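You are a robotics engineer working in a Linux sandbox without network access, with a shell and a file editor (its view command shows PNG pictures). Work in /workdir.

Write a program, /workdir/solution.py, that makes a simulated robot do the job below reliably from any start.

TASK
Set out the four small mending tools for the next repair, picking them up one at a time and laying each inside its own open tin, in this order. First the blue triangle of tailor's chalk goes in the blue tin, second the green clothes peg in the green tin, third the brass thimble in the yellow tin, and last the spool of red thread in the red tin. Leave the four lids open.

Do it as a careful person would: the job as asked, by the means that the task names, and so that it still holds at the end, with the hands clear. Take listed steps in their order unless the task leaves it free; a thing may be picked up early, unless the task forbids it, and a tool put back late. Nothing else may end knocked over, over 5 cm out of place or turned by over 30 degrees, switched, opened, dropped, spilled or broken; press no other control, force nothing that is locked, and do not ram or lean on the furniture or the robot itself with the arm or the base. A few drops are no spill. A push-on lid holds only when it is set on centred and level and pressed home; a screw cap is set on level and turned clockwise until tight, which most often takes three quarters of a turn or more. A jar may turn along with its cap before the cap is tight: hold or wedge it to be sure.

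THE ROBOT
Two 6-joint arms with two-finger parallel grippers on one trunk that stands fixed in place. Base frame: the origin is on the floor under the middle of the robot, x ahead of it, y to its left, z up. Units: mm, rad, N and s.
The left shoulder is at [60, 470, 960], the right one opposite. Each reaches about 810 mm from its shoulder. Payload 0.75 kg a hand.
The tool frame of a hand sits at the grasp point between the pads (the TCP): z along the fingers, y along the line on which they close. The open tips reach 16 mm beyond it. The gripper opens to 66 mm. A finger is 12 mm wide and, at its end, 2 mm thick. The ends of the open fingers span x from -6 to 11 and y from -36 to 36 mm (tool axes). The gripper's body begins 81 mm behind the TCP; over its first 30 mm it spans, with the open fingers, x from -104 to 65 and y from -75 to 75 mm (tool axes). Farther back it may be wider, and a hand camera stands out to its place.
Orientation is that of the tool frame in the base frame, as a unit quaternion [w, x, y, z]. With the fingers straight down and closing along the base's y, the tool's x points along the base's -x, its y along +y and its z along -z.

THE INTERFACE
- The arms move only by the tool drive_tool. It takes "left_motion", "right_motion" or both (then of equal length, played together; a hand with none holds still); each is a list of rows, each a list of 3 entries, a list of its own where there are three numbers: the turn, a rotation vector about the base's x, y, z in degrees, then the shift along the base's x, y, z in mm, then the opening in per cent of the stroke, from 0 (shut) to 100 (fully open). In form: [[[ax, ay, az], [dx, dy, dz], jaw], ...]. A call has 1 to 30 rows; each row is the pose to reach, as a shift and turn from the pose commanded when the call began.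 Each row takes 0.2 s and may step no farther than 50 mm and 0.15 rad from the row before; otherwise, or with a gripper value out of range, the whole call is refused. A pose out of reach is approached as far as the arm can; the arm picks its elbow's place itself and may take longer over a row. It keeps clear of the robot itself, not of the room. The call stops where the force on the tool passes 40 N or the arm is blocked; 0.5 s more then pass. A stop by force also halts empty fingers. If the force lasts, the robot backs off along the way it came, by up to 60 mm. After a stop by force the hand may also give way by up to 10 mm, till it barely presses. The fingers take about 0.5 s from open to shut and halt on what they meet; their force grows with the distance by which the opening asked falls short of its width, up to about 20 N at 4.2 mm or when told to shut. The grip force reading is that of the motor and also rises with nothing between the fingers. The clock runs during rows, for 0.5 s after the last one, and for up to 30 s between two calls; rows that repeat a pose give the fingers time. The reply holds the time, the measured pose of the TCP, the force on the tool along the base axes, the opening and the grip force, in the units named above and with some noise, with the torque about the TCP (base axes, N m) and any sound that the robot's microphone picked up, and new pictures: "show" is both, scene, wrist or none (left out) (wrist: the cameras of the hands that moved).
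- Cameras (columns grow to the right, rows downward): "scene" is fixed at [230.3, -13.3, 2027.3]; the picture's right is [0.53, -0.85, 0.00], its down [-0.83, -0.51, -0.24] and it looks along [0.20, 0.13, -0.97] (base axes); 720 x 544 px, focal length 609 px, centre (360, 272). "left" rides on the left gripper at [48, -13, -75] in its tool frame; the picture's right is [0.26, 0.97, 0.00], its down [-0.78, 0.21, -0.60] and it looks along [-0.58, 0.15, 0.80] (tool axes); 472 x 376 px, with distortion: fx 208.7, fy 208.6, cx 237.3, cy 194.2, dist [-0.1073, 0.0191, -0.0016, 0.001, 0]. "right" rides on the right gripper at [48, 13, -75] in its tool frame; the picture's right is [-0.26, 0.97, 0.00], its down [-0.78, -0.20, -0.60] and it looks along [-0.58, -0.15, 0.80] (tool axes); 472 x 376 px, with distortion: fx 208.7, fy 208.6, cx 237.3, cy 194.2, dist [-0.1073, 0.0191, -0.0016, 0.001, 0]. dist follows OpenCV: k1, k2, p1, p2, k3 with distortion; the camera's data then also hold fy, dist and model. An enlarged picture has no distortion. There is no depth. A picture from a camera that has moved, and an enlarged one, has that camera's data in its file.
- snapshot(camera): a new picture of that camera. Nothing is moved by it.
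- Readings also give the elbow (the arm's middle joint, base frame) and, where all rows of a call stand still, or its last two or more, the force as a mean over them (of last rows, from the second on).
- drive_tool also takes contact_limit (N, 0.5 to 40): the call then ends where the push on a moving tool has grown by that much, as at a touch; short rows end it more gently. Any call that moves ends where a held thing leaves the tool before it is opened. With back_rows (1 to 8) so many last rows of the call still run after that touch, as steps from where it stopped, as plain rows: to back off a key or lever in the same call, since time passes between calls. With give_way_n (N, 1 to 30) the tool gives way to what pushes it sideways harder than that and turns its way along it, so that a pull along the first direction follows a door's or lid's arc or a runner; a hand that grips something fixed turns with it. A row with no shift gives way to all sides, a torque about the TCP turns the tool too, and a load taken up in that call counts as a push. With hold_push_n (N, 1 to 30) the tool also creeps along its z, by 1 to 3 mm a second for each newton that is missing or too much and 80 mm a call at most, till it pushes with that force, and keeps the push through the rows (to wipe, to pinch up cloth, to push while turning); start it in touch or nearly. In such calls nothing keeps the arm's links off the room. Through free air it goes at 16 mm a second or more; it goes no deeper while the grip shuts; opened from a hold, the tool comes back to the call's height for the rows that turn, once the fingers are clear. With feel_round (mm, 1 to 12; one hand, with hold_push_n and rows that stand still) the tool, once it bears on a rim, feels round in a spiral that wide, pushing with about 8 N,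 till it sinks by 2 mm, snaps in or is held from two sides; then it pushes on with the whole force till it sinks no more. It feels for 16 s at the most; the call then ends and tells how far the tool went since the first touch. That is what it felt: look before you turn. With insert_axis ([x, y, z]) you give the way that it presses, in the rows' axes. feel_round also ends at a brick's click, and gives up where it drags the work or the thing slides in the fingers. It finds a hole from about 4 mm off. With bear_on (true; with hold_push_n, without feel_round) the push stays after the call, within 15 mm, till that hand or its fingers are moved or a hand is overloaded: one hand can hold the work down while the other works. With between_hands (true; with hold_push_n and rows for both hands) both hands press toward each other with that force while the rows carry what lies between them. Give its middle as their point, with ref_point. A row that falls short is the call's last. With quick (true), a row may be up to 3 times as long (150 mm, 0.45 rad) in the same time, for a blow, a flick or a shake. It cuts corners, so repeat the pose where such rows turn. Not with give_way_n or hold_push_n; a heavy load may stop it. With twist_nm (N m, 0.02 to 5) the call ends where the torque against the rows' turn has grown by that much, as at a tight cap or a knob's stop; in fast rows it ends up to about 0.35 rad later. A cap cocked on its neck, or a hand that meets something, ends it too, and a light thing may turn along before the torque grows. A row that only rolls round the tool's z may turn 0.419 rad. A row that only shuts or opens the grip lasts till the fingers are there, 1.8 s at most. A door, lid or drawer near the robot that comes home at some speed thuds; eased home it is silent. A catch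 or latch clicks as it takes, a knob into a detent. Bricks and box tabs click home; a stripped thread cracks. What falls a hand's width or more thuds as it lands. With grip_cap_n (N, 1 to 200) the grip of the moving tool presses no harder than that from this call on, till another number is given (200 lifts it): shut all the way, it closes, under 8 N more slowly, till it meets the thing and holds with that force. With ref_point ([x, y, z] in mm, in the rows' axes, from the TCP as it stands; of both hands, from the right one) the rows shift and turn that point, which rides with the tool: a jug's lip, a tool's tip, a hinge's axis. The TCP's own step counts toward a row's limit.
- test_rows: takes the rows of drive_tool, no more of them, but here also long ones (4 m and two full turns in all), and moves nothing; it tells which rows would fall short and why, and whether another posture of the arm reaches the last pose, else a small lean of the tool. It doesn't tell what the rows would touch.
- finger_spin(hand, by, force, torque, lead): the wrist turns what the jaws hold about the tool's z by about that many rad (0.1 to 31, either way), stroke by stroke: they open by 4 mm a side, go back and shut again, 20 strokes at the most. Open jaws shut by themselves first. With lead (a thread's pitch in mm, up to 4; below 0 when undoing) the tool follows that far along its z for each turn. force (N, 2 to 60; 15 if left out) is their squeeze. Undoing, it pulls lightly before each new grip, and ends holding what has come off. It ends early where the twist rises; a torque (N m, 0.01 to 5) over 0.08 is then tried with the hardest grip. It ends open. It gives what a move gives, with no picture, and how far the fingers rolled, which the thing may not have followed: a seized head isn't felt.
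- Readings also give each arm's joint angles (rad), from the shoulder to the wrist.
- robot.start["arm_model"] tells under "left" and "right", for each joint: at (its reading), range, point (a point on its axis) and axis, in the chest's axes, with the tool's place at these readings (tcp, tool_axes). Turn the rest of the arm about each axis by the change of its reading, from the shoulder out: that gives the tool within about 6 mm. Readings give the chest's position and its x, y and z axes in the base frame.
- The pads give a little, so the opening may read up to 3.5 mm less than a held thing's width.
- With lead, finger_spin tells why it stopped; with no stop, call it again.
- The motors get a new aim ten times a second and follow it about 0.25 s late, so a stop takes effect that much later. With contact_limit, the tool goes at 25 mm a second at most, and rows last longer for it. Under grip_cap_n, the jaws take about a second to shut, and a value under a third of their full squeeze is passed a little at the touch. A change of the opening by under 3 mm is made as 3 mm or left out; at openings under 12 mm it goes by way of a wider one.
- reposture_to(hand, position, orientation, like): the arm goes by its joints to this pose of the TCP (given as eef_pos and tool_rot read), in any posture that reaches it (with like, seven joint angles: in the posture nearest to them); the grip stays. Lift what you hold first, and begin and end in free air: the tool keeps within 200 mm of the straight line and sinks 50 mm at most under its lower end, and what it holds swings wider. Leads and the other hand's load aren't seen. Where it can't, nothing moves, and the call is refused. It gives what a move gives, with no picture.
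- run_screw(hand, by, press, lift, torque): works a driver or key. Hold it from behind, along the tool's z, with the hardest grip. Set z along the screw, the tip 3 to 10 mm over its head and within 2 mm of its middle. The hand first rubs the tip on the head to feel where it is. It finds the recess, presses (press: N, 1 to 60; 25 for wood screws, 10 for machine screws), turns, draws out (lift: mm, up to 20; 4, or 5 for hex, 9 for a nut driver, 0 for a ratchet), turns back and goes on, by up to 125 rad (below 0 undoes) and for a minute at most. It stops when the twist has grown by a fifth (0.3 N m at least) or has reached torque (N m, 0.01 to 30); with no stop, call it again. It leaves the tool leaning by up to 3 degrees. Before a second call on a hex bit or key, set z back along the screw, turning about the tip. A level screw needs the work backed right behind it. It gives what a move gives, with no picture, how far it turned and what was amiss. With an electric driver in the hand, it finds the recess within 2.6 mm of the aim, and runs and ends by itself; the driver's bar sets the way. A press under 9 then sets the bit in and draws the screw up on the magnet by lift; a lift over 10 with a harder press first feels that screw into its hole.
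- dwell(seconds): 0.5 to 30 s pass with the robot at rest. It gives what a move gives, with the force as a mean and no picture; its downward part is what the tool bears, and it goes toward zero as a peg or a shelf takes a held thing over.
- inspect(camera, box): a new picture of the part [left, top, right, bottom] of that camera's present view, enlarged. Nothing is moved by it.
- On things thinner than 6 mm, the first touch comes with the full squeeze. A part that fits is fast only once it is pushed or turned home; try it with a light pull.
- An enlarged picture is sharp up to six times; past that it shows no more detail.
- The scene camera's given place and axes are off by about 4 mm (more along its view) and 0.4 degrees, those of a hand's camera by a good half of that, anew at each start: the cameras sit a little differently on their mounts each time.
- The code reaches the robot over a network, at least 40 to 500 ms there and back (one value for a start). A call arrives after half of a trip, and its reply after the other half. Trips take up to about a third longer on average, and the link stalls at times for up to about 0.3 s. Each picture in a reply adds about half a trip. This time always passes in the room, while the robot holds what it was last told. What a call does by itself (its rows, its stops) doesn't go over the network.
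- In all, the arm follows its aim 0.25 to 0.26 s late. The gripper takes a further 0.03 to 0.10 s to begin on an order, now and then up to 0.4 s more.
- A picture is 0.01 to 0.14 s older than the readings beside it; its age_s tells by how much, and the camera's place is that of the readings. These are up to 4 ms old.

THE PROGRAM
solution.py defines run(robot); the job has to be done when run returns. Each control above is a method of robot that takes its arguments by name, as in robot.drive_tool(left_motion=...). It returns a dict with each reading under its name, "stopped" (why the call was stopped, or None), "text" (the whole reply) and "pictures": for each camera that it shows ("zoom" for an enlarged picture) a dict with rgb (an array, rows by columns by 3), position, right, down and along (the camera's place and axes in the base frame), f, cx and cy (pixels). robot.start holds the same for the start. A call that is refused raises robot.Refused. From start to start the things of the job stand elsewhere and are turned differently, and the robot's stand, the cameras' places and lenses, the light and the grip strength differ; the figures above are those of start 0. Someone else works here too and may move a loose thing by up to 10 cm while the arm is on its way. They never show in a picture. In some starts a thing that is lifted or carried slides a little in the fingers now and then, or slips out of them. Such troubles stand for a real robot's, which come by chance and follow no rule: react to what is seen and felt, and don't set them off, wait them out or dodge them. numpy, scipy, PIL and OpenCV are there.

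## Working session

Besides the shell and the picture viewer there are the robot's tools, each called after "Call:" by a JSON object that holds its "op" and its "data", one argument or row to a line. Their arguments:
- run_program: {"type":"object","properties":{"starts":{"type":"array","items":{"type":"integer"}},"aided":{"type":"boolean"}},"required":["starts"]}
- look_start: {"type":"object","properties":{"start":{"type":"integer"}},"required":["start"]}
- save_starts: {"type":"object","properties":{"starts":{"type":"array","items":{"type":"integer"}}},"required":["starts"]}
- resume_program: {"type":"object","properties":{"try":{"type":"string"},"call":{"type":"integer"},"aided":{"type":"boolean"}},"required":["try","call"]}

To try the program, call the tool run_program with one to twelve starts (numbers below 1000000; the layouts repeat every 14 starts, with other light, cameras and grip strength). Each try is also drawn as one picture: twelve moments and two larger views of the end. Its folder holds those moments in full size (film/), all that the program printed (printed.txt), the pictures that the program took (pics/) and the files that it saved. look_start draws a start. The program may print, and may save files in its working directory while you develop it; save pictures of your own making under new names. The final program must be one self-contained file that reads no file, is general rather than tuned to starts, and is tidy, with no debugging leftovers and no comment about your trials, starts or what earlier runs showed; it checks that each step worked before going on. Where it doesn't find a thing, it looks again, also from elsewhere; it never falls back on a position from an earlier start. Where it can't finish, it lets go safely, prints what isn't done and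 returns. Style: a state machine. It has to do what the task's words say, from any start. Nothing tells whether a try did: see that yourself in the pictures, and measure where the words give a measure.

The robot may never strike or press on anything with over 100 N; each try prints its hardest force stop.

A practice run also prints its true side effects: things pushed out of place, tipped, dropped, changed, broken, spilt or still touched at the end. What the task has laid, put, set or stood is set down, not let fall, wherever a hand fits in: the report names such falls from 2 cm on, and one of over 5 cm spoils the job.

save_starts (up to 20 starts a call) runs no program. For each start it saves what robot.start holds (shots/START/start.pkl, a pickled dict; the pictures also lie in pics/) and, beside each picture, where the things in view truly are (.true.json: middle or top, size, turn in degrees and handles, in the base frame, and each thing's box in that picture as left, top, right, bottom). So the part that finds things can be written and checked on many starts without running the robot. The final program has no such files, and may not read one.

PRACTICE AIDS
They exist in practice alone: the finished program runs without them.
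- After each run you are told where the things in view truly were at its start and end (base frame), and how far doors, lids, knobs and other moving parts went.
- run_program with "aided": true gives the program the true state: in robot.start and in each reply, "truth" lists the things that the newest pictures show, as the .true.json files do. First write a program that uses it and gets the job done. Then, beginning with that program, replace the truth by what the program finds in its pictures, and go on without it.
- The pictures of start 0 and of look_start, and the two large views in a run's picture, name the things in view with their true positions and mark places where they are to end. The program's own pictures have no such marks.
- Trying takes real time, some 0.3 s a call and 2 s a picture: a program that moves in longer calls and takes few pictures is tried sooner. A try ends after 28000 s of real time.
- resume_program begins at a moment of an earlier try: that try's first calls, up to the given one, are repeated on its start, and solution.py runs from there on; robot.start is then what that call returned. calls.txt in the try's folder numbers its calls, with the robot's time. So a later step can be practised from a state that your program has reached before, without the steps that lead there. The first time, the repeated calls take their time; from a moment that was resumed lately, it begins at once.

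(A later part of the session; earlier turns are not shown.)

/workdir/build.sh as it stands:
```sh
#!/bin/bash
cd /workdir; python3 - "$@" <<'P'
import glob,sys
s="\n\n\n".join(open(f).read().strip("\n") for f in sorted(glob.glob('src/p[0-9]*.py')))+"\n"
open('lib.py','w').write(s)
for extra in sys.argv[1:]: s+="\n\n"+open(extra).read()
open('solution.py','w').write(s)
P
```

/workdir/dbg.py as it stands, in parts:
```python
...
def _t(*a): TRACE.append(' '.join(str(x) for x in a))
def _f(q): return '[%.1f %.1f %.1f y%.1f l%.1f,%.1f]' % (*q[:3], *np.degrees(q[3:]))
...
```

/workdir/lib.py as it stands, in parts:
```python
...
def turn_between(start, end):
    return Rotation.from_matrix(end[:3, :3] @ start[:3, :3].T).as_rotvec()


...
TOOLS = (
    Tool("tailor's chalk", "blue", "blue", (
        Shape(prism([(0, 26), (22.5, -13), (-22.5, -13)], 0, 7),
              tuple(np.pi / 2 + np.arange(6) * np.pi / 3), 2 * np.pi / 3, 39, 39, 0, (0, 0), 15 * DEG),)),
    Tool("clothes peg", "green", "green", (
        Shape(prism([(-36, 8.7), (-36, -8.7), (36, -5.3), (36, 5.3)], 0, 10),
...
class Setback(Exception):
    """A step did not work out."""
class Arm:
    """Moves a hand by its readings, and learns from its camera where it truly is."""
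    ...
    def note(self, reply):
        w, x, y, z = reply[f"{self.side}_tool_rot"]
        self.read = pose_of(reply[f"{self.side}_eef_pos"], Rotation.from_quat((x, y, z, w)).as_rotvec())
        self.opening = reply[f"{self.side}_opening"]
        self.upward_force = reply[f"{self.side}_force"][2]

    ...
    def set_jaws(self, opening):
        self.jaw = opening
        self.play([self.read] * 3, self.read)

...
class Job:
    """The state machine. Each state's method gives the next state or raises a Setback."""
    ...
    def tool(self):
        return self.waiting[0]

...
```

Call:
{"op": "run_program", "data": {
  "starts": [5,7,8,9,12,13]
}}

```text
start 5: the program ran to its end; ended at 332 s after 235 calls; force stops 0; side effects: none; picture: runs/009_start5/film.png
truly, at the start (base frame, mm): tailors chalk middle [337.0, 298.0, 928.0], turned 133.0 degrees; blue hinged tin top [435.0, 210.0, 929.0], turned -90.0 degrees; clothes peg middle [329.0, 40.0, 930.0], turned -90.0 degrees; green hinged tin top [435.0, 50.0, 929.0], turned -90.0 degrees; thimble middle [325.0, -100.0, 935.0], turned -90.0 degrees; yellow hinged tin top [435.0, -110.0, 929.0], turned -90.0 degrees; thread spool middle [325.0, -230.0, 947.0], turned -90.0 degrees; red hinged tin top [435.0, -270.0, 929.0], turned -90.0 degrees; yellow hinged tin lid middle [497.0, -110.0, 1031.0], turned to 105.0 degrees (shut 0.0, open 105.0); yellow hinged tin middle [435.0, -110.0, 955.0], turned -90.0 degrees; peg leg ag middle [321.0, 43.0, 930.0], turned to -0.0 degrees (shut 0.0, open 17.0); rechargeable cell middle [361.0, 641.0, 932.0], turned -96.0 degrees; red hinged tin lid middle [497.0, -270.0, 1031.0], turned to 105.0 degrees (shut 0.0, open 105.0); green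 hinged tin lid middle [497.0, 50.0, 1031.0], turned to 105.0 degrees (shut 0.0, open 105.0); red hinged tin middle [435.0, -270.0, 955.0], turned -90.0 degrees; green hinged tin middle [435.0, 50.0, 955.0], turned -90.0 degrees
truly, at the end (base frame, mm): tailors chalk middle [437.0, 209.0, 932.0], turned 124.0 degrees; blue hinged tin top [436.0, 206.0, 929.0], turned -90.0 degrees; clothes peg middle [435.0, 46.0, 934.0], turned -179.0 degrees; green hinged tin top [435.0, 48.0, 929.0], turned -90.0 degrees; thimble middle [450.0, -113.0, 939.0], turned -101.0 degrees; yellow hinged tin top [436.0, -106.0, 929.0], turned -90.0 degrees; thread spool middle [444.0, -272.0, 951.0], turned -81.0 degrees; red hinged tin top [435.0, -270.0, 929.0], turned -90.0 degrees; red hinged tin lid middle [497.0, -270.0, 1031.0], turned to 105.0 degrees (shut 0.0, open 105.0); red hinged tin middle [435.0, -270.0, 955.0], turned -90.0 degrees; measuring jug middle [610.0, -737.0, 983.0], turned -120.0 degrees; yellow duster middle [432.0, -862.0, 926.0], its own corners [[314.0, -781.0, 926.0], [349.0, -975.0, 926.0], [545.0, -940.0, 926.0], [509.0, -746.0, 926.0]], 100% lying open; detergent cup middle [650.0, -580.0, 958.0], turned -90.0 degrees; peg leg cm middle [604.0, -396.0, 936.0], turned to -0.0 degrees (shut 0.0, open 17.0); blue hinged tin lid middle [498.0, 207.0, 1031.0], turned to 104.9 degrees (shut 0.0, open 105.0); clothes peg middle [613.0, -398.0, 936.0], turned -87.0 degrees
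truly, parts that move: yellow hinged tin lid turns from 0 (shut) to 105 (open) degrees: 105 at the start, 104.9 to 105 on the way, 104.9 at the end; peg leg ag turns from 0 (shut) to 17 (open) degrees: -0 at the start, -0 to -0 on the way, -0 at the end; red hinged tin lid turns from 0 (shut) to 105 (open) degrees: 105 at the start, 105 to 105 on the way, 105 at the end; green hinged tin lid turns from 0 (shut) to 105 (open) degrees: 105 at the start, 104.8 to 105 on the way, 104.9 at the end; blue hinged tin lid turns from 0 (shut) to 105 (open) degrees: 105 at the start, 104.9 to 105 on the way, 104.9 at the end; peg leg cm turns from 0 (shut) to 17 (open) degrees: -0 at the start, -0 to -0 on the way, -0 at the end; peg leg cj turns from 0 (shut) to 17 (open) degrees: -0 at the start, -0 to -0 on the way, -0 at the end; peg leg cn turns from 0 (shut) to 17 (open) degrees: -0 at the start, -0 to -0 on the way, -0 at the end
calls 236 cpu 23

start 7: the program ran to its end; ended at 304 s after 257 calls; force stops 0; side effects: none; picture: runs/009_start7/film.png
truly, at the start (base frame, mm): tailors chalk middle [375.0, 198.0, 928.0], turned 124.0 degrees; blue hinged tin top [485.0, 210.0, 929.0], turned -90.0 degrees; clothes peg middle [379.0, 40.0, 930.0], turned -90.0 degrees; green hinged tin top [485.0, 50.0, 929.0], turned -90.0 degrees; thimble middle [375.0, -100.0, 935.0], turned -90.0 degrees; yellow hinged tin top [485.0, -110.0, 929.0], turned -90.0 degrees; thread spool middle [388.0, -228.0, 947.0], turned 119.0 degrees; red hinged tin top [485.0, -270.0, 929.0], turned -90.0 degrees; peg leg ag middle [371.0, 43.0, 930.0], turned to -0.0 degrees (shut 0.0, open 17.0); yellow hinged tin middle [485.0, -110.0, 955.0], turned -90.0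 degrees; yellow hinged tin lid middle [547.0, -110.0, 1031.0], turned to 105.0 degrees (shut 0.0, open 105.0); rechargeable cell middle [461.0, 641.0, 932.0], turned -89.0 degrees; red hinged tin middle [485.0, -270.0, 955.0], turned -90.0 degrees; red hinged tin lid middle [547.0, -270.0, 1031.0], turned to 105.0 degrees (shut 0.0, open 105.0); green hinged tin middle [485.0, 50.0, 955.0], turned -90.0 degrees; green hinged tin lid middle [547.0, 50.0, 1031.0], turned to 105.0 degrees (shut 0.0, open 105.0)
truly, at the end (base frame, mm): tailors chalk middle [486.0, 208.0, 932.0], turned 124.0 degrees; blue hinged tin top [485.0, 209.0, 929.0], turned -90.0 degrees; clothes peg middle [478.0, 51.0, 934.0], turned -180.0 degrees; green hinged tin top [484.0, 50.0, 929.0], turned -90.0 degrees; thimble middle [501.0, -112.0, 939.0], turned -78.0 degrees; yellow hinged tin top [485.0, -111.0, 929.0], turned -90.0 degrees; thread spool middle [488.0, -272.0, 951.0], turned 129.0 degrees; red hinged tin top [485.0, -270.0, 929.0], turned -90.0 degrees; red hinged tin lid middle [547.0, -270.0, 1031.0], turned to 105.0 degrees (shut 0.0, open 105.0); yellow duster middle [483.0, -861.0, 926.0], its own corners [[364.0, -781.0, 926.0], [399.0, -975.0, 926.0], [595.0, -940.0, 926.0], [560.0, -746.0, 926.0]], 100% lying open; red hinged tin middle [485.0, -270.0, 955.0], turned -90.0 degrees; blue hinged tin lid middle [547.0, 209.0, 1031.0], turned to 105.0 degrees (shut 0.0, open 105.0)
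truly, parts that move: peg leg ag turns from 0 (shut) to 17 (open) degrees: -0 at the start, -0 to -0 on the way, -0 at the end; yellow hinged tin lid turns from 0 (shut) to 105 (open) degrees: 105 at the start, 105 to 105 on the way, 105 at the end; red hinged tin lid turns from 0 (shut) to 105 (open) degrees: 105 at the start, 105 to 105 on the way, 105 at the end; green hinged tin lid turns from 0 (shut) to 105 (open) degrees: 105 at the start, 105 to 105 on the way, 105 at the end; blue hinged tin lid turns from 0 (shut) to 105 (open) degrees: 105 at the start, 105 to 105 on the way, 105 at the end; peg leg cm turns from 0 (shut) to 17 (open) degrees: -0 at the start, -0 to -0 on the way, -0 at the end; peg leg cj turns from 0 (shut) to 17 (open) degrees: -0 at the start, -0 to -0 on the way, -0 at the end; peg leg ck turns from 0 (shut) to 17 (open) degrees: -0 at the start, -0 to -0 on the way, -0 at the end
calls 258 cpu 25

start 8: the program ran to its end; ended at 274 s after 253 calls; force stops 0; side effects: none; picture: runs/009_start8/film.png
truly, at the start (base frame, mm): tailors chalk middle [398.0, 251.0, 928.0], turned -108.0 degrees; blue hinged tin top [485.0, 210.0, 929.0], turned -90.0 degrees; clothes peg middle [379.0, 40.0, 930.0], turned -90.0 degrees; green hinged tin top [485.0, 50.0, 929.0], turned -90.0 degrees; thimble middle [347.0, -116.0, 935.0], turned 3.0 degrees; yellow hinged tin top [485.0, -110.0, 929.0], turned -90.0 degrees; thread spool middle [375.0, -230.0, 947.0], turned -90.0 degrees; red hinged tin top [485.0, -270.0, 929.0], turned -90.0 degrees; yellow hinged tin lid middle [547.0, -110.0, 1031.0], turned to 105.0 degrees (shut 0.0, open 105.0); red hinged tin lid middle [547.0, -270.0, 1031.0], turned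 to 105.0 degrees (shut 0.0, open 105.0); yellow hinged tin middle [485.0, -110.0, 955.0], turned -90.0 degrees; red hinged tin middle [485.0, -270.0, 955.0], turned -90.0 degrees; rechargeable cell middle [411.0, 641.0, 932.0], turned -96.0 degrees; peg leg ag middle [371.0, 43.0, 930.0], turned to -0.0 degrees (shut 0.0, open 17.0); rechargeable cell middle [461.0, 641.0, 932.0], turned -89.0 degrees; green hinged tin lid middle [547.0, 50.0, 1031.0], turned to 105.0 degrees (shut 0.0, open 105.0)
truly, at the end (base frame, mm): tailors chalk middle [497.0, 211.0, 932.0], turned -115.0 degrees; blue hinged tin top [486.0, 208.0, 929.0], turned -90.0 degrees; clothes peg middle [479.0, 60.0, 934.0], turned -180.0 degrees; green hinged tin top [480.0, 59.0, 929.0], turned -90.0 degrees; thimble middle [498.0, -109.0, 939.0], turned 35.0 degrees; yellow hinged tin top [486.0, -107.0, 929.0], turned -90.0 degrees; thread spool middle [490.0, -267.0, 951.0], turned -78.0 degrees; red hinged tin top [485.0, -270.0, 929.0], turned -90.0 degrees; red hinged tin lid middle [547.0, -270.0, 1031.0], turned to 105.0 degrees (shut 0.0, open 105.0); red hinged tin middle [485.0, -270.0, 955.0], turned -90.0 degrees; yellow duster middle [483.0, -861.0, 926.0], its own corners [[364.0, -781.0, 926.0], [399.0, -975.0, 926.0], [595.0, -940.0, 926.0], [560.0, -746.0, 926.0]], 100% lying open
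truly, parts that move: yellow hinged tin lid turns from 0 (shut) to 105 (open) degrees: 105 at the start, 105 to 105 on the way, 105 at the end; red hinged tin lid turns from 0 (shut) to 105 (open) degrees: 105 at the start, 105 to 105 on the way, 105 at the end; peg leg ag turns from 0 (shut) to 17 (open) degrees: -0 at the start, -0 to -0 on the way, -0 at the end; green hinged tin lid turns from 0 (shut) to 105 (open) degrees: 105 at the start, 105 to 105 on the way, 105 at the end; blue hinged tin lid turns from 0 (shut) to 105 (open) degrees: 105 at the start, 105 to 105 on the way, 105 at the end; tealights drawer slides from 0 (shut) to 460 (open) mm: 0 at the start, 0 to 0 on the way, 0 at the end; peg leg cm turns from 0 (shut) to 17 (open) degrees: -0 at the start, -0 to -0 on the way, -0 at the end; peg leg cj turns from 0 (shut) to 17 (open) degrees: -0 at the start, -0 to -0 on the way, -0 at the end
calls 254 cpu 24

start 9: the program ran to its end; ended at 369 s after 266 calls; force stops 0; side effects: none; picture: runs/009_start9/film.png
truly, at the start (base frame, mm): tailors chalk middle [239.0, 150.0, 928.0], turned 169.0 degrees; blue hinged tin top [385.0, 210.0, 929.0], turned -90.0 degrees; clothes peg middle [279.0, 40.0, 930.0], turned -90.0 degrees; green hinged tin top [385.0, 50.0, 929.0], turned -90.0 degrees; thimble middle [275.0, -100.0, 935.0], turned -90.0 degrees; yellow hinged tin top [385.0, -110.0, 929.0], turned -90.0 degrees; thread spool middle [284.0, -227.0, 947.0], turned -168.0 degrees; red hinged tin top [385.0, -270.0, 929.0], turned -90.0 degrees; green hinged tin lid middle [447.0, 50.0, 1031.0], turned to 105.0 degrees (shut 0.0, open 105.0); yellow hinged tin lid middle [447.0, -110.0, 1031.0], turned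 to 105.0 degrees (shut 0.0, open 105.0); blue hinged tin lid middle [447.0, 210.0, 1031.0], turned to 105.0 degrees (shut 0.0, open 105.0); peg leg ag middle [271.0, 43.0, 930.0], turned to -0.0 degrees (shut 0.0, open 17.0); yellow hinged tin middle [385.0, -110.0, 955.0], turned -90.0 degrees; green hinged tin middle [385.0, 50.0, 955.0], turned -90.0 degrees; red hinged tin lid middle [447.0, -270.0, 1031.0], turned to 105.0 degrees (shut 0.0, open 105.0); blue hinged tin middle [385.0, 210.0, 955.0], turned -90.0 degrees
truly, at the end (base frame, mm): tailors chalk middle [383.0, 210.0, 932.0], turned 122.0 degrees; blue hinged tin top [385.0, 207.0, 929.0], turned -90.0 degrees; clothes peg middle [383.0, 42.0, 934.0], turned -178.0 degrees; green hinged tin top [386.0, 44.0, 929.0], turned -90.0 degrees; thimble middle [391.0, -109.0, 939.0], turned -78.0 degrees; yellow hinged tin top [385.0, -106.0, 929.0], turned -90.0 degrees; thread spool middle [390.0, -269.0, 951.0], turned -157.0 degrees; red hinged tin top [385.0, -270.0, 929.0], turned -90.0 degrees; rechargeable cell middle [311.0, 641.0, 932.0], turned -96.0 degrees; rechargeable cell middle [362.0, 641.0, 932.0], turned -89.0 degrees; red hinged tin lid middle [447.0, -270.0, 1031.0], turned to 105.0 degrees (shut 0.0, open 105.0); card laundry ticket middle [510.0, 360.0, 925.0], turned -90.0 degrees; measuring jug middle [560.0, -737.0, 983.0], turned -120.0 degrees; detergent cup middle [600.0, -580.0, 958.0], turned -90.0 degrees; red hinged tin middle [385.0, -270.0, 955.0], turned -90.0 degrees; blue hinged tin lid middle [447.0, 207.0, 1031.0], turned to 105.0 degrees (shut 0.0, open 105.0)
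truly, parts that move: green hinged tin lid turns from 0 (shut) to 105 (open) degrees: 105 at the start, 104.9 to 105 on the way, 105 at the end; yellow hinged tin lid turns from 0 (shut) to 105 (open) degrees: 105 at the start, 104.9 to 105 on the way, 104.9 at the end; blue hinged tin lid turns from 0 (shut) to 105 (open) degrees: 105 at the start, 105 to 105 on the way, 105 at the end; peg leg ag turns from 0 (shut) to 17 (open) degrees: -0 at the start, -0 to -0 on the way, -0 at the end; red hinged tin lid turns from 0 (shut) to 105 (open) degrees: 105 at the start, 105 to 105 on the way, 105 at the end; peg leg cj turns from 0 (shut) to 17 (open) degrees: -0 at the start, -0 to -0 on the way, -0 at the end; peg leg ck turns from 0 (shut) to 17 (open) degrees: -0 at the start, -0 to -0 on the way, -0 at the end
calls 267 cpu 26

start 12: the program ran to its end; ended at 287 s after 250 calls; force stops 0; side effects: none; picture: runs/009_start12/film.png
truly, at the start (base frame, mm): tailors chalk middle [336.0, 256.0, 928.0], turned -110.0 degrees; blue hinged tin top [435.0, 160.0, 929.0], turned -90.0 degrees; clothes peg middle [299.0, -8.0, 930.0], turned 119.0 degrees; green hinged tin top [435.0, 0.0, 929.0], turned -90.0 degrees; thimble middle [325.0, -150.0, 935.0], turned -90.0 degrees; yellow hinged tin top [435.0, -160.0, 929.0], turned -90.0 degrees; thread spool middle [325.0, -280.0, 947.0], turned -90.0 degrees; red hinged tin top [435.0, -320.0, 929.0], turned -90.0 degrees; rechargeable cell middle [361.0, 591.0, 932.0], turned -96.0 degrees; peg leg ag middle [308.0, -7.0, 930.0], turned to -0.0 degrees (shut 0.0, open 17.0); yellow hinged tin lid middle [497.0, -160.0, 1031.0], turned to 105.0 degrees (shut 0.0, open 105.0);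 rechargeable cell middle [411.0, 591.0, 932.0], turned -89.0 degrees; yellow hinged tin middle [435.0, -160.0, 955.0], turned -90.0 degrees; green hinged tin lid middle [497.0, 0.0, 1031.0], turned to 105.0 degrees (shut 0.0, open 105.0); green hinged tin middle [435.0, 0.0, 955.0], turned -90.0 degrees; red hinged tin lid middle [497.0, -320.0, 1031.0], turned to 105.0 degrees (shut 0.0, open 105.0)
truly, at the end (base frame, mm): tailors chalk middle [449.0, 162.0, 932.0], turned -115.0 degrees; blue hinged tin top [435.0, 158.0, 929.0], turned -90.0 degrees; clothes peg middle [436.0, -8.0, 934.0], turned -178.0 degrees; green hinged tin top [435.0, -2.0, 929.0], turned -90.0 degrees; thimble middle [450.0, -162.0, 939.0], turned -81.0 degrees; yellow hinged tin top [436.0, -158.0, 929.0], turned -90.0 degrees; thread spool middle [443.0, -319.0, 951.0], turned -78.0 degrees; red hinged tin top [435.0, -320.0, 929.0], turned -90.0 degrees; rechargeable cell middle [361.0, 591.0, 932.0], turned -96.0 degrees; red hinged tin lid middle [497.0, -320.0, 1031.0], turned to 105.0 degrees (shut 0.0, open 105.0); red hinged tin middle [435.0, -320.0, 955.0], turned -90.0 degrees; peg leg cm middle [604.0, -446.0, 936.0], turned to -0.0 degrees (shut 0.0, open 17.0); clothes peg middle [613.0, -448.0, 936.0], turned -87.0 degrees; detergent cup middle [650.0, -630.0, 958.0], turned -90.0 degrees; measuring jug middle [610.0, -787.0, 983.0], turned -120.0 degrees; peg leg cn middle [636.0, -448.0, 936.0], turned to -0.0 degrees (shut 0.0, open 17.0)
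truly, parts that move: peg leg ag turns from 0 (shut) to 17 (open) degrees: -0 at the start, -0 to -0 on the way, -0 at the end; yellow hinged tin lid turns from 0 (shut) to 105 (open) degrees: 105 at the start, 104.9 to 105 on the way, 105 at the end; green hinged tin lid turns from 0 (shut) to 105 (open) degrees: 105 at the start, 105 to 105 on the way, 105 at the end; red hinged tin lid turns from 0 (shut) to 105 (open) degrees: 105 at the start, 105 to 105 on the way, 105 at the end; peg leg cm turns from 0 (shut) to 17 (open) degrees: -0 at the start, -0 to -0 on the way, -0 at the end; blue hinged tin lid turns from 0 (shut) to 105 (open) degrees: 105 at the start, 105 to 105 on the way, 105 at the end; cells drawer slides from 0 (shut) to 460 (open) mm: 0 at the start, 0 to 0 on the way, 0 at the end; peg leg cn turns from 0 (shut) to 17 (open) degrees: -0 at the start, -0 to -0 on the way, -0 at the end
calls 251 cpu 24

start 13: the program ran to its end; ended at 330 s after 263 calls; force stops 0; side effects: none; picture: runs/009_start13/film.png
truly, at the start (base frame, mm): tailors chalk middle [347.0, 297.0, 928.0], turned -69.0 degrees; blue hinged tin top [435.0, 260.0, 929.0], turned -90.0 degrees; clothes peg middle [329.0, 90.0, 930.0], turned -90.0 degrees; green hinged tin top [435.0, 100.0, 929.0], turned -90.0 degrees; thimble middle [325.0, -50.0, 935.0], turned -90.0 degrees; yellow hinged tin top [435.0, -60.0, 929.0], turned -90.0 degrees; thread spool middle [325.0, -180.0, 947.0], turned -90.0 degrees; red hinged tin top [435.0, -220.0, 929.0], turned -90.0 degrees; green hinged tin lid middle [497.0, 100.0, 1031.0], turned to 105.0 degrees (shut 0.0, open 105.0); blue hinged tin lid middle [497.0, 260.0, 1031.0], turned to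 105.0 degrees (shut 0.0, open 105.0); peg leg ag middle [321.0, 93.0, 930.0], turned to -0.0 degrees (shut 0.0, open 17.0); yellow hinged tin lid middle [497.0, -60.0, 1031.0], turned to 105.0 degrees (shut 0.0, open 105.0); green hinged tin middle [435.0, 100.0, 955.0], turned -90.0 degrees; blue hinged tin middle [435.0, 260.0, 955.0], turned -90.0 degrees; yellow hinged tin middle [435.0, -60.0, 955.0], turned -90.0 degrees; red hinged tin lid middle [497.0, -220.0, 1031.0], turned to 105.0 degrees (shut 0.0, open 105.0)
truly, at the end (base frame, mm): tailors chalk middle [447.0, 270.0, 932.0], turned -60.0 degrees; blue hinged tin top [435.0, 260.0, 929.0], turned -90.0 degrees; clothes peg middle [431.0, 95.0, 934.0], turned -176.0 degrees; green hinged tin top [434.0, 96.0, 929.0], turned -90.0 degrees; thimble middle [450.0, -60.0, 939.0], turned -32.0 degrees; yellow hinged tin top [435.0, -57.0, 929.0], turned -90.0 degrees; thread spool middle [438.0, -220.0, 951.0], turned -76.0 degrees; red hinged tin top [435.0, -220.0, 929.0], turned -90.0 degrees; yellow duster middle [433.0, -811.0, 926.0], its own corners [[314.0, -731.0, 926.0], [349.0, -925.0, 926.0], [545.0, -890.0, 926.0], [510.0, -696.0, 926.0]], 100% lying open; measuring jug middle [610.0, -687.0, 983.0], turned -120.0 degrees; blue hinged tin lid middle [497.0, 260.0, 1031.0], turned to 105.0 degrees (shut 0.0, open 105.0); blue hinged tin middle [435.0, 260.0, 955.0], turned -90.0 degrees; detergent cup middle [650.0, -530.0, 958.0], turned -90.0 degrees; red hinged tin lid middle [497.0, -220.0, 1031.0], turned to 105.0 degrees (shut 0.0, open 105.0); red hinged tin middle [435.0, -220.0, 955.0], turned -90.0 degrees; peg leg cm middle [604.0, -346.0, 936.0], turned to -0.0 degrees (shut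 0.0, open 17.0)
truly, parts that move: green hinged tin lid turns from 0 (shut) to 105 (open) degrees: 105 at the start, 105 to 105 on the way, 105 at the end; blue hinged tin lid turns from 0 (shut) to 105 (open) degrees: 105 at the start, 105 to 105 on the way, 105 at the end; peg leg ag turns from 0 (shut) to 17 (open) degrees: -0 at the start, -0 to -0 on the way, -0 at the end; yellow hinged tin lid turns from 0 (shut) to 105 (open) degrees: 105 at the start, 104.9 to 105 on the way, 104.9 at the end; red hinged tin lid turns from 0 (shut) to 105 (open) degrees: 105 at the start, 105 to 105 on the way, 105 at the end; moisture meter switch turns from 0 (shut) to 36 (open) degrees: -0 at the start, -0 to -0 on the way, -0 at the end; peg leg cm turns from 0 (shut) to 17 (open) degrees: -0 at the start, -0 to -0 on the way, -0 at the end; peg leg cj turns from 0 (shut) to 17 (open) degrees: -0 at the start, -0 to -0 on the way, -0 at the end
GRIP: the tool does not lie as it did
calls 264 cpu 29
```

```bash
cd /workdir; cat > hs.sh <<'E'
#!/bin/bash
for d in runs/$1*; do echo -n "${d#runs/}: "; awk '/snapshot/{n=$1} /   hold/{printf "%s%.0f/%.0f ", ($7>$4?"*"n $8 $9 $10 $11 $12":":""), $4*100, $7*100} /CHECK ->/{printf "| "} /^touched/{t=$6} /SET_DOWN -> RELEASE/{printf "z%s ", t}' $d/trace.txt; echo; done
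E
chmod +x hs.sh; ./hs.sh 009; sed 's/np.float64(\([^)]*\))/\1/g' runs/009_start8/trace.txt | awk '/CARRY -> ALIGN/{g++} g==2&&/CHECK ->/{exit} g==2' | grep -v '^tool\|^level\|snapshot\|inspect\|align\|hold' | cut -c1-150; grep '^plan' runs/009_start8/trace.txt | sed -n 3,4p
```

```text
009_start12: 91/85 91/88 91/89 z-1.8 | 80/75 83/78 84/78 z-1.1 | 79/73 70/64 71/65 z-1.4 | 82/76 85/79 86/80 z-1.2 | 
009_start13: 81/75 85/80 85/81 z-1.5 | 71/69 78/75 80/77 z-0.7 | 83/77 74/68 75/69 z0.3 | 86/80 85/80 88/82 z-0.5 | 
009_start5: 93/87 94/88 95/89 z-0.7 | 80/75 85/80 86/80 z-3.6 | 74/68 72/66 67/63 z-0.1 | 87/81 88/82 90/84 z-0.8 | 
009_start7: 81/75 82/78 79/78 z-0.0 | 73/69 79/76 78/74 z-9.0 | 73/70 63/58 68/62 z-0.9 | 84/78 89/83 89/83 z-1.1 | 
009_start8: 68/62 72/67 70/65 z0.3 | 70/64 81/75 78/72 z-7.0 | 77/71 71/65 69/65 z-0.2 | 83/77 87/81 88/82 z-0.9 | 
009_start9: 47/41 55/49 53/47 z-1.0 | 73/69 75/71 77/73 z-1.7 | *178[0.-3.10.]:63/73 76/69 75/69 z-0.7 | 80/74 85/79 87/81 z-1.6 | 
== CARRY -> ALIGN
  91 l t107 4 [0.9, -5.9, 1.5] [101.3, -0.5, -2.5] -> [489.2, 58.9, 1051.9] F [-17.4, 18.7, -11.2] o 11.6   
  92 l t108 2 [1.1, 1.1, 0.7] [3.0, -0.4, -12.3] -> [492.7, 58.0, 1040.7] F [-17.2, 18.7, -8.0] o 11.6   
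tins ['blue', 'green', 'yellow'] err [3.0 3.9 6.8 | -1.6 1.2 3.4] sd [0.3 0.5 0.7 | 0.2 0.4 0.1] mount [-4. -0.  5.] at [503.2 61.3 1033.1 y-179.8 l-6
  94 l t109 2 [0.4, -0.1, 0.1] [1.3, -0.8, -12.0] -> [494.5, 57.5, 1032.2] F [3.0, -4.6, 7.4] o 11.6   
  95 l t110 1 [0.5, 0.3, 0.0] [-2.3, 0.7, -8.4] -> [494.3, 60.2, 1020.9] F [1.5, -0.1, 3.8] o 11.6   
tins ['blue', 'green', 'yellow'] err [2.9 4.0 6.7 | -1.7 1.2 3.4] sd [0.2 0.4 0.5 | 0.2 0.4 0.1] mount [-4. -0.  5.] at [504.6 64.2 1013.2 y-179.4 l-4
  97 l t111 1 [0.0, 0.0, 0.0] [0.2, -3.6, -0.0] -> [493.3, 57.5, 1019.7] F [-18.2, 22.6, -8.8] o 11.6   
== ALIGN -> SET_DOWN
  98 l t112 1 [0.6, 0.9, -0.7] [-0.3, 0.0, -9.8] -> [491.7, 54.9, 1013.6] F [3.5, -5.3, 6.6] o 11.6   
  99 l t113 1 [1.1, 1.0, 0.4] [0.4, 2.2, -9.8] -> [492.2, 56.9, 1004.2] F [2.6, -4.2, 6.1] o 11.6   
  100 l t114 1 [0.7, 1.2, 1.3] [-2.9, -0.4, -9.8] -> [490.7, 59.4, 990.1] F [-17.9, 21.2, -8.1] o 11.6   
  101 l t115 1 [-1.3, 2.3, -0.0] [-1.1, -2.3, -9.7] -> [487.7, 55.9, 982.0] F [-10.3, 9.9, -0.7] o 11.6   
  102 l t115 1 [-0.3, 1.1, -0.4] [2.1, 1.5, -9.8] -> [490.3, 56.5, 973.2] F [5.4, -6.2, 6.6] o 11.6   
  103 l t116 1 [0.5, 0.9, -0.5] [-0.4, 1.1, -6.4] -> [489.9, 57.3, 965.6] F [-11.0, 10.6, -1.4] o 11.6   
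  104 l t117 1 [-0.4, 1.4, -0.0] [0.4, 0.7, -7.0] -> [489.5, 57.9, 959.7] F [-6.7, 4.7, 1.5] o 11.6   
  105 l t118 1 [-0.0, -0.1, 0.2] [0.8, 0.1, -2.0] -> [489.8, 58.3, 958.0] F [-7.0, 7.3, 0.7] o 11.6   
  106 l t119 1 [-0.0, -0.2, 0.1] [0.2, -0.1, -2.5] -> [491.1, 57.7, 958.1] F [3.3, -5.1, 5.9] o 11.6   
  107 l t120 1 [-0.0, -0.0, -0.0] [-0.0, 0.0, -2.5] -> [491.4, 58.2, 953.3] F [6.1, -6.8, 9.8] o 11.6   
  108 l t121 1 [-0.0, -0.0, 0.1] [-1.1, -0.2, -2.5] -> [492.3, 57.6, 950.7] F [13.3, -14.0, 10.0] o 11.6   
  109 l t121 1 [0.3, 0.2, -0.3] [-2.0, 0.4, -2.5] -> [492.5, 57.7, 948.8] F [12.1, -11.9, 8.7] o 11.6   
  110 l t122 1 [0.2, 0.2, -0.3] [-2.2, 0.3, -2.5] -> [491.3, 59.1, 945.6] F [19.1, -17.6, 11.3] o 11.6   
  111 l t123 1 [-0.1, -0.0, -0.3] [-1.0, -1.1, -2.5] -> [490.9, 59.3, 945.6] F [18.1, -18.2, 13.0] o 11.6   
  112 l t124 1 [0.0, 0.0, 0.0] [0.0, 0.0, -2.5] -> [490.8, 59.3, 945.5] F [17.3, -17.5, 14.6] o 11.6   
  113 l t125 1 [-0.0, -0.0, -0.0] [0.0, 0.0, 6.0] -> [490.3, 59.6, 945.5] F [-4.0, 4.4, 0.5] o 11.6   
touched; off by [0.1 1.5 -7.0 y-0.4 l-0.2,-0.3]
== SET_DOWN -> RELEASE
  114 l t126 3 [0.0, 0.0, 0.0] [0.0, 0.0, 0.0] -> [486.9, 59.8, 946.1] F [-13.7, 16.0, -3.0] o 26.4   
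  115 l t127 1 [0.0, -0.0, -0.0] [0.0, -0.0, 8.0] -> [485.9, 60.2, 949.4] F [-16.9, 19.1, -5.9] o 26.4   
  116 l t128 1 [-0.2, -0.4, -0.1] [1.0, -0.4, 4.7] -> [486.8, 59.3, 953.4] F [-15.7, 18.5, -5.5] o 26.4   
  117 l t130 8 [-3.1, -4.2, 1.7] [-2.7, 1.0, 64.3] -> [487.2, 57.8, 997.2] F [2.2, -2.6, -5.9] o 26.4   
  118 l t131 2 [-1.5, -1.4, 0.2] [-3.1, 2.5, 20.5] -> [485.2, 59.8, 1020.5] F [12.9, -12.8, 0.0] o 26.4   
== RELEASE -> CHECK
tins ['yellow'] err [3.0 4.1 6.5 | -1.6 1.3 3.4] sd [0.6 0.8 0.8 | 0.2 0.5 0.2] mount [-4. -0.  5.] at [494.5 63.6 1012.6 y-178.3 l-6.5,-19.7]
lies_in green True
plan 1.0 c27 [-90.   6.  -0.] 12.0 39.0 [498.9 61.0 -0.1 y-179.4 l-5.5,-14.6]
plan -1.0 c89 [-90.  24.   3.] 12.0 39.0 [498.4 76.6 9.4 y-169.1 l27.7,-26.7]
```

```bash
cd /workdir && cat > drop.py <<'P'
# ---- development only: lets each tool fall once on its way
_DROPPED = set(); _JOB = []
_init = Job.__init__
def _init2(self, robot):
    _init(self, robot); _JOB.append(self); self.rnd = np.random.default_rng(int(abs(robot.start['left_eef_pos'][0] * 10 + robot.start['right_eef_pos'][1] * 1000)))
    self.when = {t: self.rnd.choice(WHEN) for t in TOOLS}
Job.__init__ = _init2
WHEN = ['lift', 'carry', 'carry', 'align']
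_play = Arm.play
def _play2(self, poses, origin):
    import inspect
    j = _JOB[0] if _JOB else None
    if j and j.hold is not None and j.tool not in _DROPPED and len(poses) > 1 and j.when[j.tool] in [f.function for f in inspect.stack(0)] and (j.when[j.tool] != 'lift' or len(poses) > 4):
        _DROPPED.add(j.tool); k = int(j.rnd.integers(max(1, len(poses) // 3), len(poses)))
        rows = [[np.degrees(turn_between(origin, p)).tolist(), (p - origin)[:3, 3].tolist(), 0.0 if i < k - 1 else 100 * (self.opening + 8) / 66] for i, p in enumerate(poses[:k + 1])]
        self.note(self.robot.drive_tool(**{f'{self.side}_motion': rows})); _t('DROP', j.tool.look, j.when[j.tool], _f(self.stance)); print('DROP', j.tool.look, j.when[j.tool], _f(self.stance))
        self.set_jaws(0); raise Setback('dropped')
    return _play(self, poses, origin)
Arm.play = _play2
P
./build.sh dbg.py drop.py && python3 -c "import solution"
```

```text
(no output)
```

Call:
{"op": "run_program", "data": {
  "starts": [24,25,16,21],
  "aided": true
}}

```text
start 24: the program ran to its end; ended at 915 s after 690 calls; force stops 0; side effects: none; picture: runs/010_start24/film.png
truly, at the start (base frame, mm): tailors chalk middle [366.0, 266.0, 928.0], turned -50.0 degrees; blue hinged tin top [485.0, 210.0, 929.0], turned -90.0 degrees; clothes peg middle [367.0, 40.0, 930.0], turned -86.0 degrees; green hinged tin top [485.0, 50.0, 929.0], turned -90.0 degrees; thimble middle [375.0, -100.0, 935.0], turned -90.0 degrees; yellow hinged tin top [485.0, -110.0, 929.0], turned -90.0 degrees; thread spool middle [375.0, -230.0, 947.0], turned -90.0 degrees; red hinged tin top [485.0, -270.0, 929.0], turned -90.0 degrees; peg leg ag middle [359.0, 43.0, 930.0], turned to -0.0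 degrees (shut 0.0, open 17.0); yellow hinged tin middle [485.0, -110.0, 955.0], turned -90.0 degrees; yellow hinged tin lid middle [547.0, -110.0, 1031.0], turned to 105.0 degrees (shut 0.0, open 105.0); rechargeable cell middle [462.0, 641.0, 932.0], turned -89.0 degrees; red hinged tin middle [485.0, -270.0, 955.0], turned -90.0 degrees; red hinged tin lid middle [547.0, -270.0, 1031.0], turned to 105.0 degrees (shut 0.0, open 105.0); green hinged tin middle [485.0, 50.0, 955.0], turned -90.0 degrees; green hinged tin lid middle [547.0, 50.0, 1031.0], turned to 105.0 degrees (shut 0.0, open 105.0)
truly, at the end (base frame, mm): tailors chalk middle [501.0, 208.0, 932.0], turned -116.0 degrees; blue hinged tin top [485.0, 210.0, 929.0], turned -90.0 degrees; clothes peg middle [486.0, 46.0, 934.0], turned 179.0 degrees; green hinged tin top [485.0, 51.0, 929.0], turned -90.0 degrees; thimble middle [365.0, -156.0, 933.0], turned 28.0 degrees; yellow hinged tin top [485.0, -110.0, 929.0], turned -90.0 degrees; thread spool middle [490.0, -272.0, 951.0], turned -80.0 degrees; red hinged tin top [485.0, -270.0, 929.0], turned -90.0 degrees; red hinged tin lid middle [547.0, -270.0, 1031.0], turned to 105.0 degrees (shut 0.0, open 105.0); red hinged tin middle [485.0, -270.0, 955.0], turned -90.0 degrees; yellow duster middle [482.0, -862.0, 926.0], its own corners [[364.0, -781.0, 926.0], [399.0, -975.0, 926.0], [595.0, -940.0, 926.0], [559.0, -746.0, 926.0]], 100% lying open
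truly, parts that move: peg leg ag turns from 0 (shut) to 17 (open) degrees: -0 at the start, -0 to -0 on the way, -0 at the end; yellow hinged tin lid turns from 0 (shut) to 105 (open) degrees: 105 at the start, 105 to 105 on the way, 105 at the end; red hinged tin lid turns from 0 (shut) to 105 (open) degrees: 105 at the start, 105 to 105 on the way, 105 at the end; green hinged tin lid turns from 0 (shut) to 105 (open) degrees: 105 at the start, 105 to 105 on the way, 105 at the end; blue hinged tin lid turns from 0 (shut) to 105 (open) degrees: 105 at the start, 105 to 105 on the way, 105 at the end; cells drawer slides from 0 (shut) to 460 (open) mm: 0 at the start, 0 to 0 on the way, 0 at the end; peg leg cm turns from 0 (shut) to 17 (open) degrees: -0 at the start, -0 to -0 on the way, -0 at the end; peg leg cj turns from 0 (shut) to 17 (open) degrees: -0 at the start, -0 to -0 on the way, -0 at the end
DROP blue align [463.0 212.8 1011.3 y-177.2 l8.1,-10.1]
ALIGN: dropped
DROP green carry [394.5 43.5 1025.4 y-151.7 l-5.0,-13.0]
CARRY: dropped
DROP brass lift [383.8 -111.4 991.5 y163.5 l-5.7,-15.1]
LIFT: dropped
GRIP: the jaws did not close on the tool as planned
GRIP: the jaws did not close on the tool as planned
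GRIP: the jaws did not close on the tool as planned
GRIP: the jaws did not close on the tool as planned
GRIP: the jaws did not close on the tool as planned
GRIP: the jaws did not close on the tool as planned
GRIP: the jaws did not close on the tool as planned
GRIP: the jaws did not close on the tool as planned
GRIP: the jaws did not close on the tool as planned
DROP spool align [456.7 -278.5 1039.0 y178.7 l0.5,-13.0]
ALIGN: dropped
Not done: the thimble is not seen in the open yellow tin.
calls 691 cpu 71

start 25: the program ran to its end; ended at 343 s after 237 calls; force stops 0; side effects: thimble was dropped, not set down; picture: runs/010_start25/film.png
truly, at the start (base frame, mm): tailors chalk middle [336.0, 331.0, 928.0], turned 66.0 degrees; blue hinged tin top [435.0, 260.0, 929.0], turned -90.0 degrees; clothes peg middle [303.0, 93.0, 930.0], turned 87.0 degrees; green hinged tin top [435.0, 100.0, 929.0], turned -90.0 degrees; thimble middle [325.0, -50.0, 935.0], turned -90.0 degrees; yellow hinged tin top [435.0, -60.0, 929.0], turned -90.0 degrees; thread spool middle [325.0, -180.0, 947.0], turned -90.0 degrees; red hinged tin top [435.0, -220.0, 929.0], turned -90.0 degrees; peg leg ag middle [311.0, 90.0, 930.0], turned to -0.0 degrees (shut 0.0, open 17.0); yellow hinged tin lid middle [497.0, -60.0, 1031.0], turned to 105.0 degrees (shut 0.0, open 105.0); green hinged tin lid middle [497.0, 100.0, 1031.0], turned to 105.0 degrees (shut 0.0, open 105.0); green hinged tin middle [435.0, 100.0, 955.0], turned -90.0 degrees; yellow hinged tin middle [435.0, -60.0, 955.0], turned -90.0 degrees; red hinged tin lid middle [497.0, -220.0, 1031.0], turned to 105.0 degrees (shut 0.0, open 105.0); red hinged tin middle [435.0, -220.0, 955.0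], turned -90.0 degrees; blue hinged tin lid middle [497.0, 260.0, 1031.0], turned to 105.0 degrees (shut 0.0, open 105.0)
truly, at the end (base frame, mm): tailors chalk middle [436.0, 261.0, 932.0], turned 124.0 degrees; blue hinged tin top [436.0, 257.0, 929.0], turned -90.0 degrees; clothes peg middle [303.0, 93.0, 930.0], turned 87.0 degrees; green hinged tin top [435.0, 100.0, 929.0], turned -90.0 degrees; thread spool middle [437.0, -227.0, 942.0], turned -96.0 degrees; red hinged tin top [435.0, -220.0, 929.0], turned -90.0 degrees; rechargeable cell middle [361.0, 691.0, 932.0], turned -96.0 degrees; rechargeable cell middle [412.0, 691.0, 932.0], turned -89.0 degrees; yellow duster middle [432.0, -812.0, 926.0], its own corners [[314.0, -731.0, 926.0], [349.0, -925.0, 926.0], [545.0, -890.0, 926.0], [509.0, -696.0, 926.0]], 100% lying open; leak alarm switch middle [428.0, 850.0, 958.0], turned to -0.0 degrees (shut 0.0, open 36.0); leak alarm middle [383.0, 850.0, 938.0], turned -90.0 degrees; measuring jug middle [610.0, -687.0, 983.0], turned -120.0 degrees; blue hinged tin lid middle [498.0, 257.0, 1031.0], turned to 105.0 degrees (shut 0.0, open 105.0); card laundry ticket middle [560.0, 410.0, 925.0], turned -90.0 degrees; blue hinged tin middle [436.0, 257.0, 955.0], turned -90.0 degrees; detergent cup middle [650.0, -530.0, 958.0], turned -90.0 degrees
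truly, parts that move: peg leg ag turns from 0 (shut) to 17 (open) degrees: -0 at the start, -0 to -0 on the way, -0 at the end; yellow hinged tin lid turns from 0 (shut) to 105 (open) degrees: 105 at the start, 105 to 105 on the way, 105 at the end; green hinged tin lid turns from 0 (shut) to 105 (open) degrees: 105 at the start, 105 to 105 on the way, 105 at the end; red hinged tin lid turns from 0 (shut) to 105 (open) degrees: 105 at the start, 105 to 105 on the way, 105 at the end; blue hinged tin lid turns from 0 (shut) to 105 (open) degrees: 105 at the start, 105 to 105 on the way, 105 at the end; leak alarm switch turns from 0 (shut) to 36 (open) degrees: -0 at the start, -0 to -0 on the way, -0 at the end
DROP blue lift [342.1 329.5 987.5 y126.0 l-9.8,-7.3]
LIFT: dropped
DROP brass carry [338.0 -67.9 1019.1 y176.7 l-3.4,-17.2]
CARRY: dropped
APPROACH: the tool does not lie as it did
DROP spool align [396.3 -225.4 1032.1 y179.4 l0.0,-10.5]
ALIGN: dropped
calls 238 cpu 26

start 16: the program ran to its end; ended at 901 s after 753 calls; force stops 0; side effects: table spool was dropped, not set down; picture: runs/010_start16/film.png
truly, at the start (base frame, mm): tailors chalk middle [401.0, 179.0, 928.0], turned 148.0 degrees; blue hinged tin top [535.0, 160.0, 929.0], turned -90.0 degrees; clothes peg middle [439.0, -3.0, 930.0], turned 82.0 degrees; green hinged tin top [535.0, 0.0, 929.0], turned -90.0 degrees; thimble middle [425.0, -150.0, 935.0], turned -90.0 degrees; yellow hinged tin top [535.0, -160.0, 929.0], turned -90.0 degrees; thread spool middle [425.0, -280.0, 947.0], turned -90.0 degrees; red hinged tin top [535.0, -320.0, 929.0], turned -90.0 degrees; rechargeable cell middle [461.0, 591.0, 932.0], turned -96.0 degrees; peg leg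 ag middle [447.0, -8.0, 930.0], turned to -0.0 degrees (shut 0.0, open 17.0); rechargeable cell middle [512.0, 591.0, 932.0], turned -89.0 degrees; yellow hinged tin middle [535.0, -160.0, 955.0], turned -90.0 degrees; yellow hinged tin lid middle [597.0, -160.0, 1031.0], turned to 105.0 degrees (shut 0.0, open 105.0); green hinged tin middle [535.0, 0.0, 955.0], turned -90.0 degrees; green hinged tin lid middle [597.0, 0.0, 1031.0], turned to 105.0 degrees (shut 0.0, open 105.0); red hinged tin middle [535.0, -320.0, 955.0], turned -90.0 degrees
truly, at the end (base frame, mm): tailors chalk middle [533.0, 157.0, 932.0], turned 122.0 degrees; blue hinged tin top [535.0, 160.0, 929.0], turned -90.0 degrees; clothes peg middle [532.0, -9.0, 934.0], turned 172.0 degrees; green hinged tin top [532.0, 2.0, 929.0], turned -90.0 degrees; thimble middle [425.0, -204.0, 933.0], turned 125.0 degrees; yellow hinged tin top [535.0, -160.0, 929.0], turned -90.0 degrees; thread spool middle [437.0, -244.0, 938.0], turned -18.0 degrees; red hinged tin top [535.0, -320.0, 929.0], turned -90.0 degrees; red hinged tin middle [535.0, -320.0, 955.0], turned -90.0 degrees; red hinged tin lid middle [597.0, -320.0, 1031.0], turned to 105.0 degrees (shut 0.0, open 105.0)
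truly, parts that move: peg leg ag turns from 0 (shut) to 17 (open) degrees: -0 at the start, -0 to -0 on the way, -0 at the end; yellow hinged tin lid turns from 0 (shut) to 105 (open) degrees: 105 at the start, 105 to 105 on the way, 105 at the end; green hinged tin lid turns from 0 (shut) to 105 (open) degrees: 105 at the start, 105 to 105 on the way, 105 at the end; red hinged tin lid turns from 0 (shut) to 105 (open) degrees: 105 at the start, 105 to 105 on the way, 105 at the end; blue hinged tin lid turns from 0 (shut) to 105 (open) degrees: 105 at the start, 105 to 105 on the way, 105 at the end; cells drawer slides from 0 (shut) to 460 (open) mm: 0 at the start, 0 to 0 on the way, 0 at the end; peg leg cm turns from 0 (shut) to 17 (open) degrees: -0 at the start, -0 to -0 on the way, -0 at the end; peg leg cj turns from 0 (shut) to 17 (open) degrees: -0 at the start, -0 to -0 on the way, -0 at the end
DROP blue carry [417.4 167.8 1032.8 y-173.1 l1.0,-12.3]
CARRY: dropped
GRIP: the tool does not lie as it did
DROP green lift [406.8 77.5 1007.3 y54.0 l-9.7,9.7]
LIFT: dropped
DROP brass lift [422.8 -154.7 1005.4 y163.4 l-4.5,-15.0]
LIFT: dropped
GRIP: the jaws did not close on the tool as planned
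GRIP: the jaws did not close on the tool as planned
GRIP: the jaws did not close on the tool as planned
GRIP: the jaws did not close on the tool as planned
GRIP: the jaws did not close on the tool as planned
GRIP: the jaws did not close on the tool as planned
GRIP: the jaws did not close on the tool as planned
GRIP: the jaws did not close on the tool as planned
GRIP: the jaws did not close on the tool as planned
DROP spool carry [434.9 -315.2 1039.3 y178.8 l-0.1,-12.3]
CARRY: dropped
APPROACH: the tool does not lie as it did
APPROACH: the tool does not lie as it did
APPROACH: the tool does not lie as it did
APPROACH: the tool does not lie as it did
APPROACH: the tool does not lie as it did
APPROACH: the tool does not lie as it did
APPROACH: the tool does not lie as it did
APPROACH: the tool does not lie as it did
APPROACH: the tool does not lie as it did
Not done: the thimble is not seen in the open yellow tin.
Not done: the thread spool is not seen in the open red tin.
calls 754 cpu 90

start 21: the program ran to its end; ended at 528 s after 402 calls; force stops 0; side effects: thimble on the floor; thimble was dropped, not set down; picture: runs/010_start21/film.png
truly, at the start (base frame, mm): tailors chalk middle [375.0, 198.0, 928.0], turned 124.0 degrees; blue hinged tin top [485.0, 210.0, 929.0], turned -90.0 degrees; clothes peg middle [379.0, 40.0, 930.0], turned -90.0 degrees; green hinged tin top [485.0, 50.0, 929.0], turned -90.0 degrees; thimble middle [375.0, -100.0, 935.0], turned -90.0 degrees; yellow hinged tin top [485.0, -110.0, 929.0], turned -90.0 degrees; thread spool middle [388.0, -228.0, 947.0], turned 119.0 degrees; red hinged tin top [485.0, -270.0, 929.0], turned -90.0 degrees; peg leg ag middle [371.0, 43.0, 930.0], turned to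 -0.0 degrees (shut 0.0, open 17.0); green hinged tin lid middle [547.0, 50.0, 1031.0], turned to 105.0 degrees (shut 0.0, open 105.0); green hinged tin middle [485.0, 50.0, 955.0], turned -90.0 degrees; blue hinged tin lid middle [547.0, 210.0, 1031.0], turned to 105.0 degrees (shut 0.0, open 105.0); yellow hinged tin middle [485.0, -110.0, 955.0], turned -90.0 degrees; yellow hinged tin lid middle [547.0, -110.0, 1031.0], turned to 105.0 degrees (shut 0.0, open 105.0); blue hinged tin middle [485.0, 210.0, 955.0], turned -90.0 degrees; red hinged tin middle [485.0, -270.0, 955.0], turned -90.0 degrees
truly, at the end (base frame, mm): tailors chalk middle [489.0, 207.0, 932.0], turned 122.0 degrees; blue hinged tin top [485.0, 207.0, 929.0], turned -90.0 degrees; clothes peg middle [484.0, 54.0, 934.0], turned 177.0 degrees; green hinged tin top [483.0, 52.0, 929.0], turned -91.0 degrees; thimble middle [174.0, -213.0, 8.0], turned 87.0 degrees; yellow hinged tin top [485.0, -110.0, 929.0], turned -90.0 degrees; thread spool middle [491.0, -271.0, 951.0], turned 128.0 degrees; red hinged tin top [485.0, -270.0, 929.0], turned -90.0 degrees; rechargeable cell middle [411.0, 641.0, 932.0], turned -96.0 degrees; rechargeable cell middle [461.0, 641.0, 932.0], turned -89.0 degrees; leak alarm middle [433.0, 800.0, 938.0], turned -90.0 degrees; red hinged tin lid middle [547.0, -270.0, 1031.0], turned to 105.0 degrees (shut 0.0, open 105.0); red hinged tin middle [485.0, -270.0, 955.0], turned -90.0 degrees; yellow duster middle [483.0, -861.0, 926.0], its own corners [[364.0, -781.0, 926.0], [399.0, -975.0, 926.0], [595.0, -940.0, 926.0], [560.0, -746.0, 926.0]], 100% lying open; card laundry ticket middle [610.0, 360.0, 925.0], turned -90.0 degrees
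truly, parts that move: peg leg ag turns from 0 (shut) to 17 (open) degrees: -0 at the start, -0 to -0 on the way, -0 at the end; green hinged tin lid turns from 0 (shut) to 105 (open) degrees: 105 at the start, 105 to 105 on the way, 105 at the end; blue hinged tin lid turns from 0 (shut) to 105 (open) degrees: 105 at the start, 105 to 105 on the way, 105 at the end; yellow hinged tin lid turns from 0 (shut) to 105 (open) degrees: 105 at the start, 105 to 105 on the way, 105 at the end; red hinged tin lid turns from 0 (shut) to 105 (open) degrees: 105 at the start, 105 to 105 on the way, 105 at the end; peg leg cm turns from 0 (shut) to 17 (open) degrees: -0 at the start, -0 to -0 on the way, -0 at the end; peg leg cj turns from 0 (shut) to 17 (open) degrees: -0 at the start, -0 to -0 on the way, -0 at the end; peg leg ck turns from 0 (shut) to 17 (open) degrees: -0 at the start, -0 to -0 on the way, -0 at the end
DROP blue carry [379.3 216.1 1018.5 y-177.9 l6.2,-11.0]
CARRY: dropped
GRIP: the tool does not lie as it did
DROP green carry [393.2 57.7 1041.9 y-130.2 l-25.3,-12.5]
CARRY: dropped
DROP brass align [489.5 -114.9 1007.6 y175.6 l-6.0,-18.1]
ALIGN: dropped
SEARCH: the thimble or its tin was not found
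SEARCH: the thimble or its tin was not found
DROP spool carry [387.7 -268.7 1033.8 y177.3 l0.5,-12.8]
CARRY: dropped
Not done: the thimble is not seen in the open yellow tin.
calls 403 cpu 41
```

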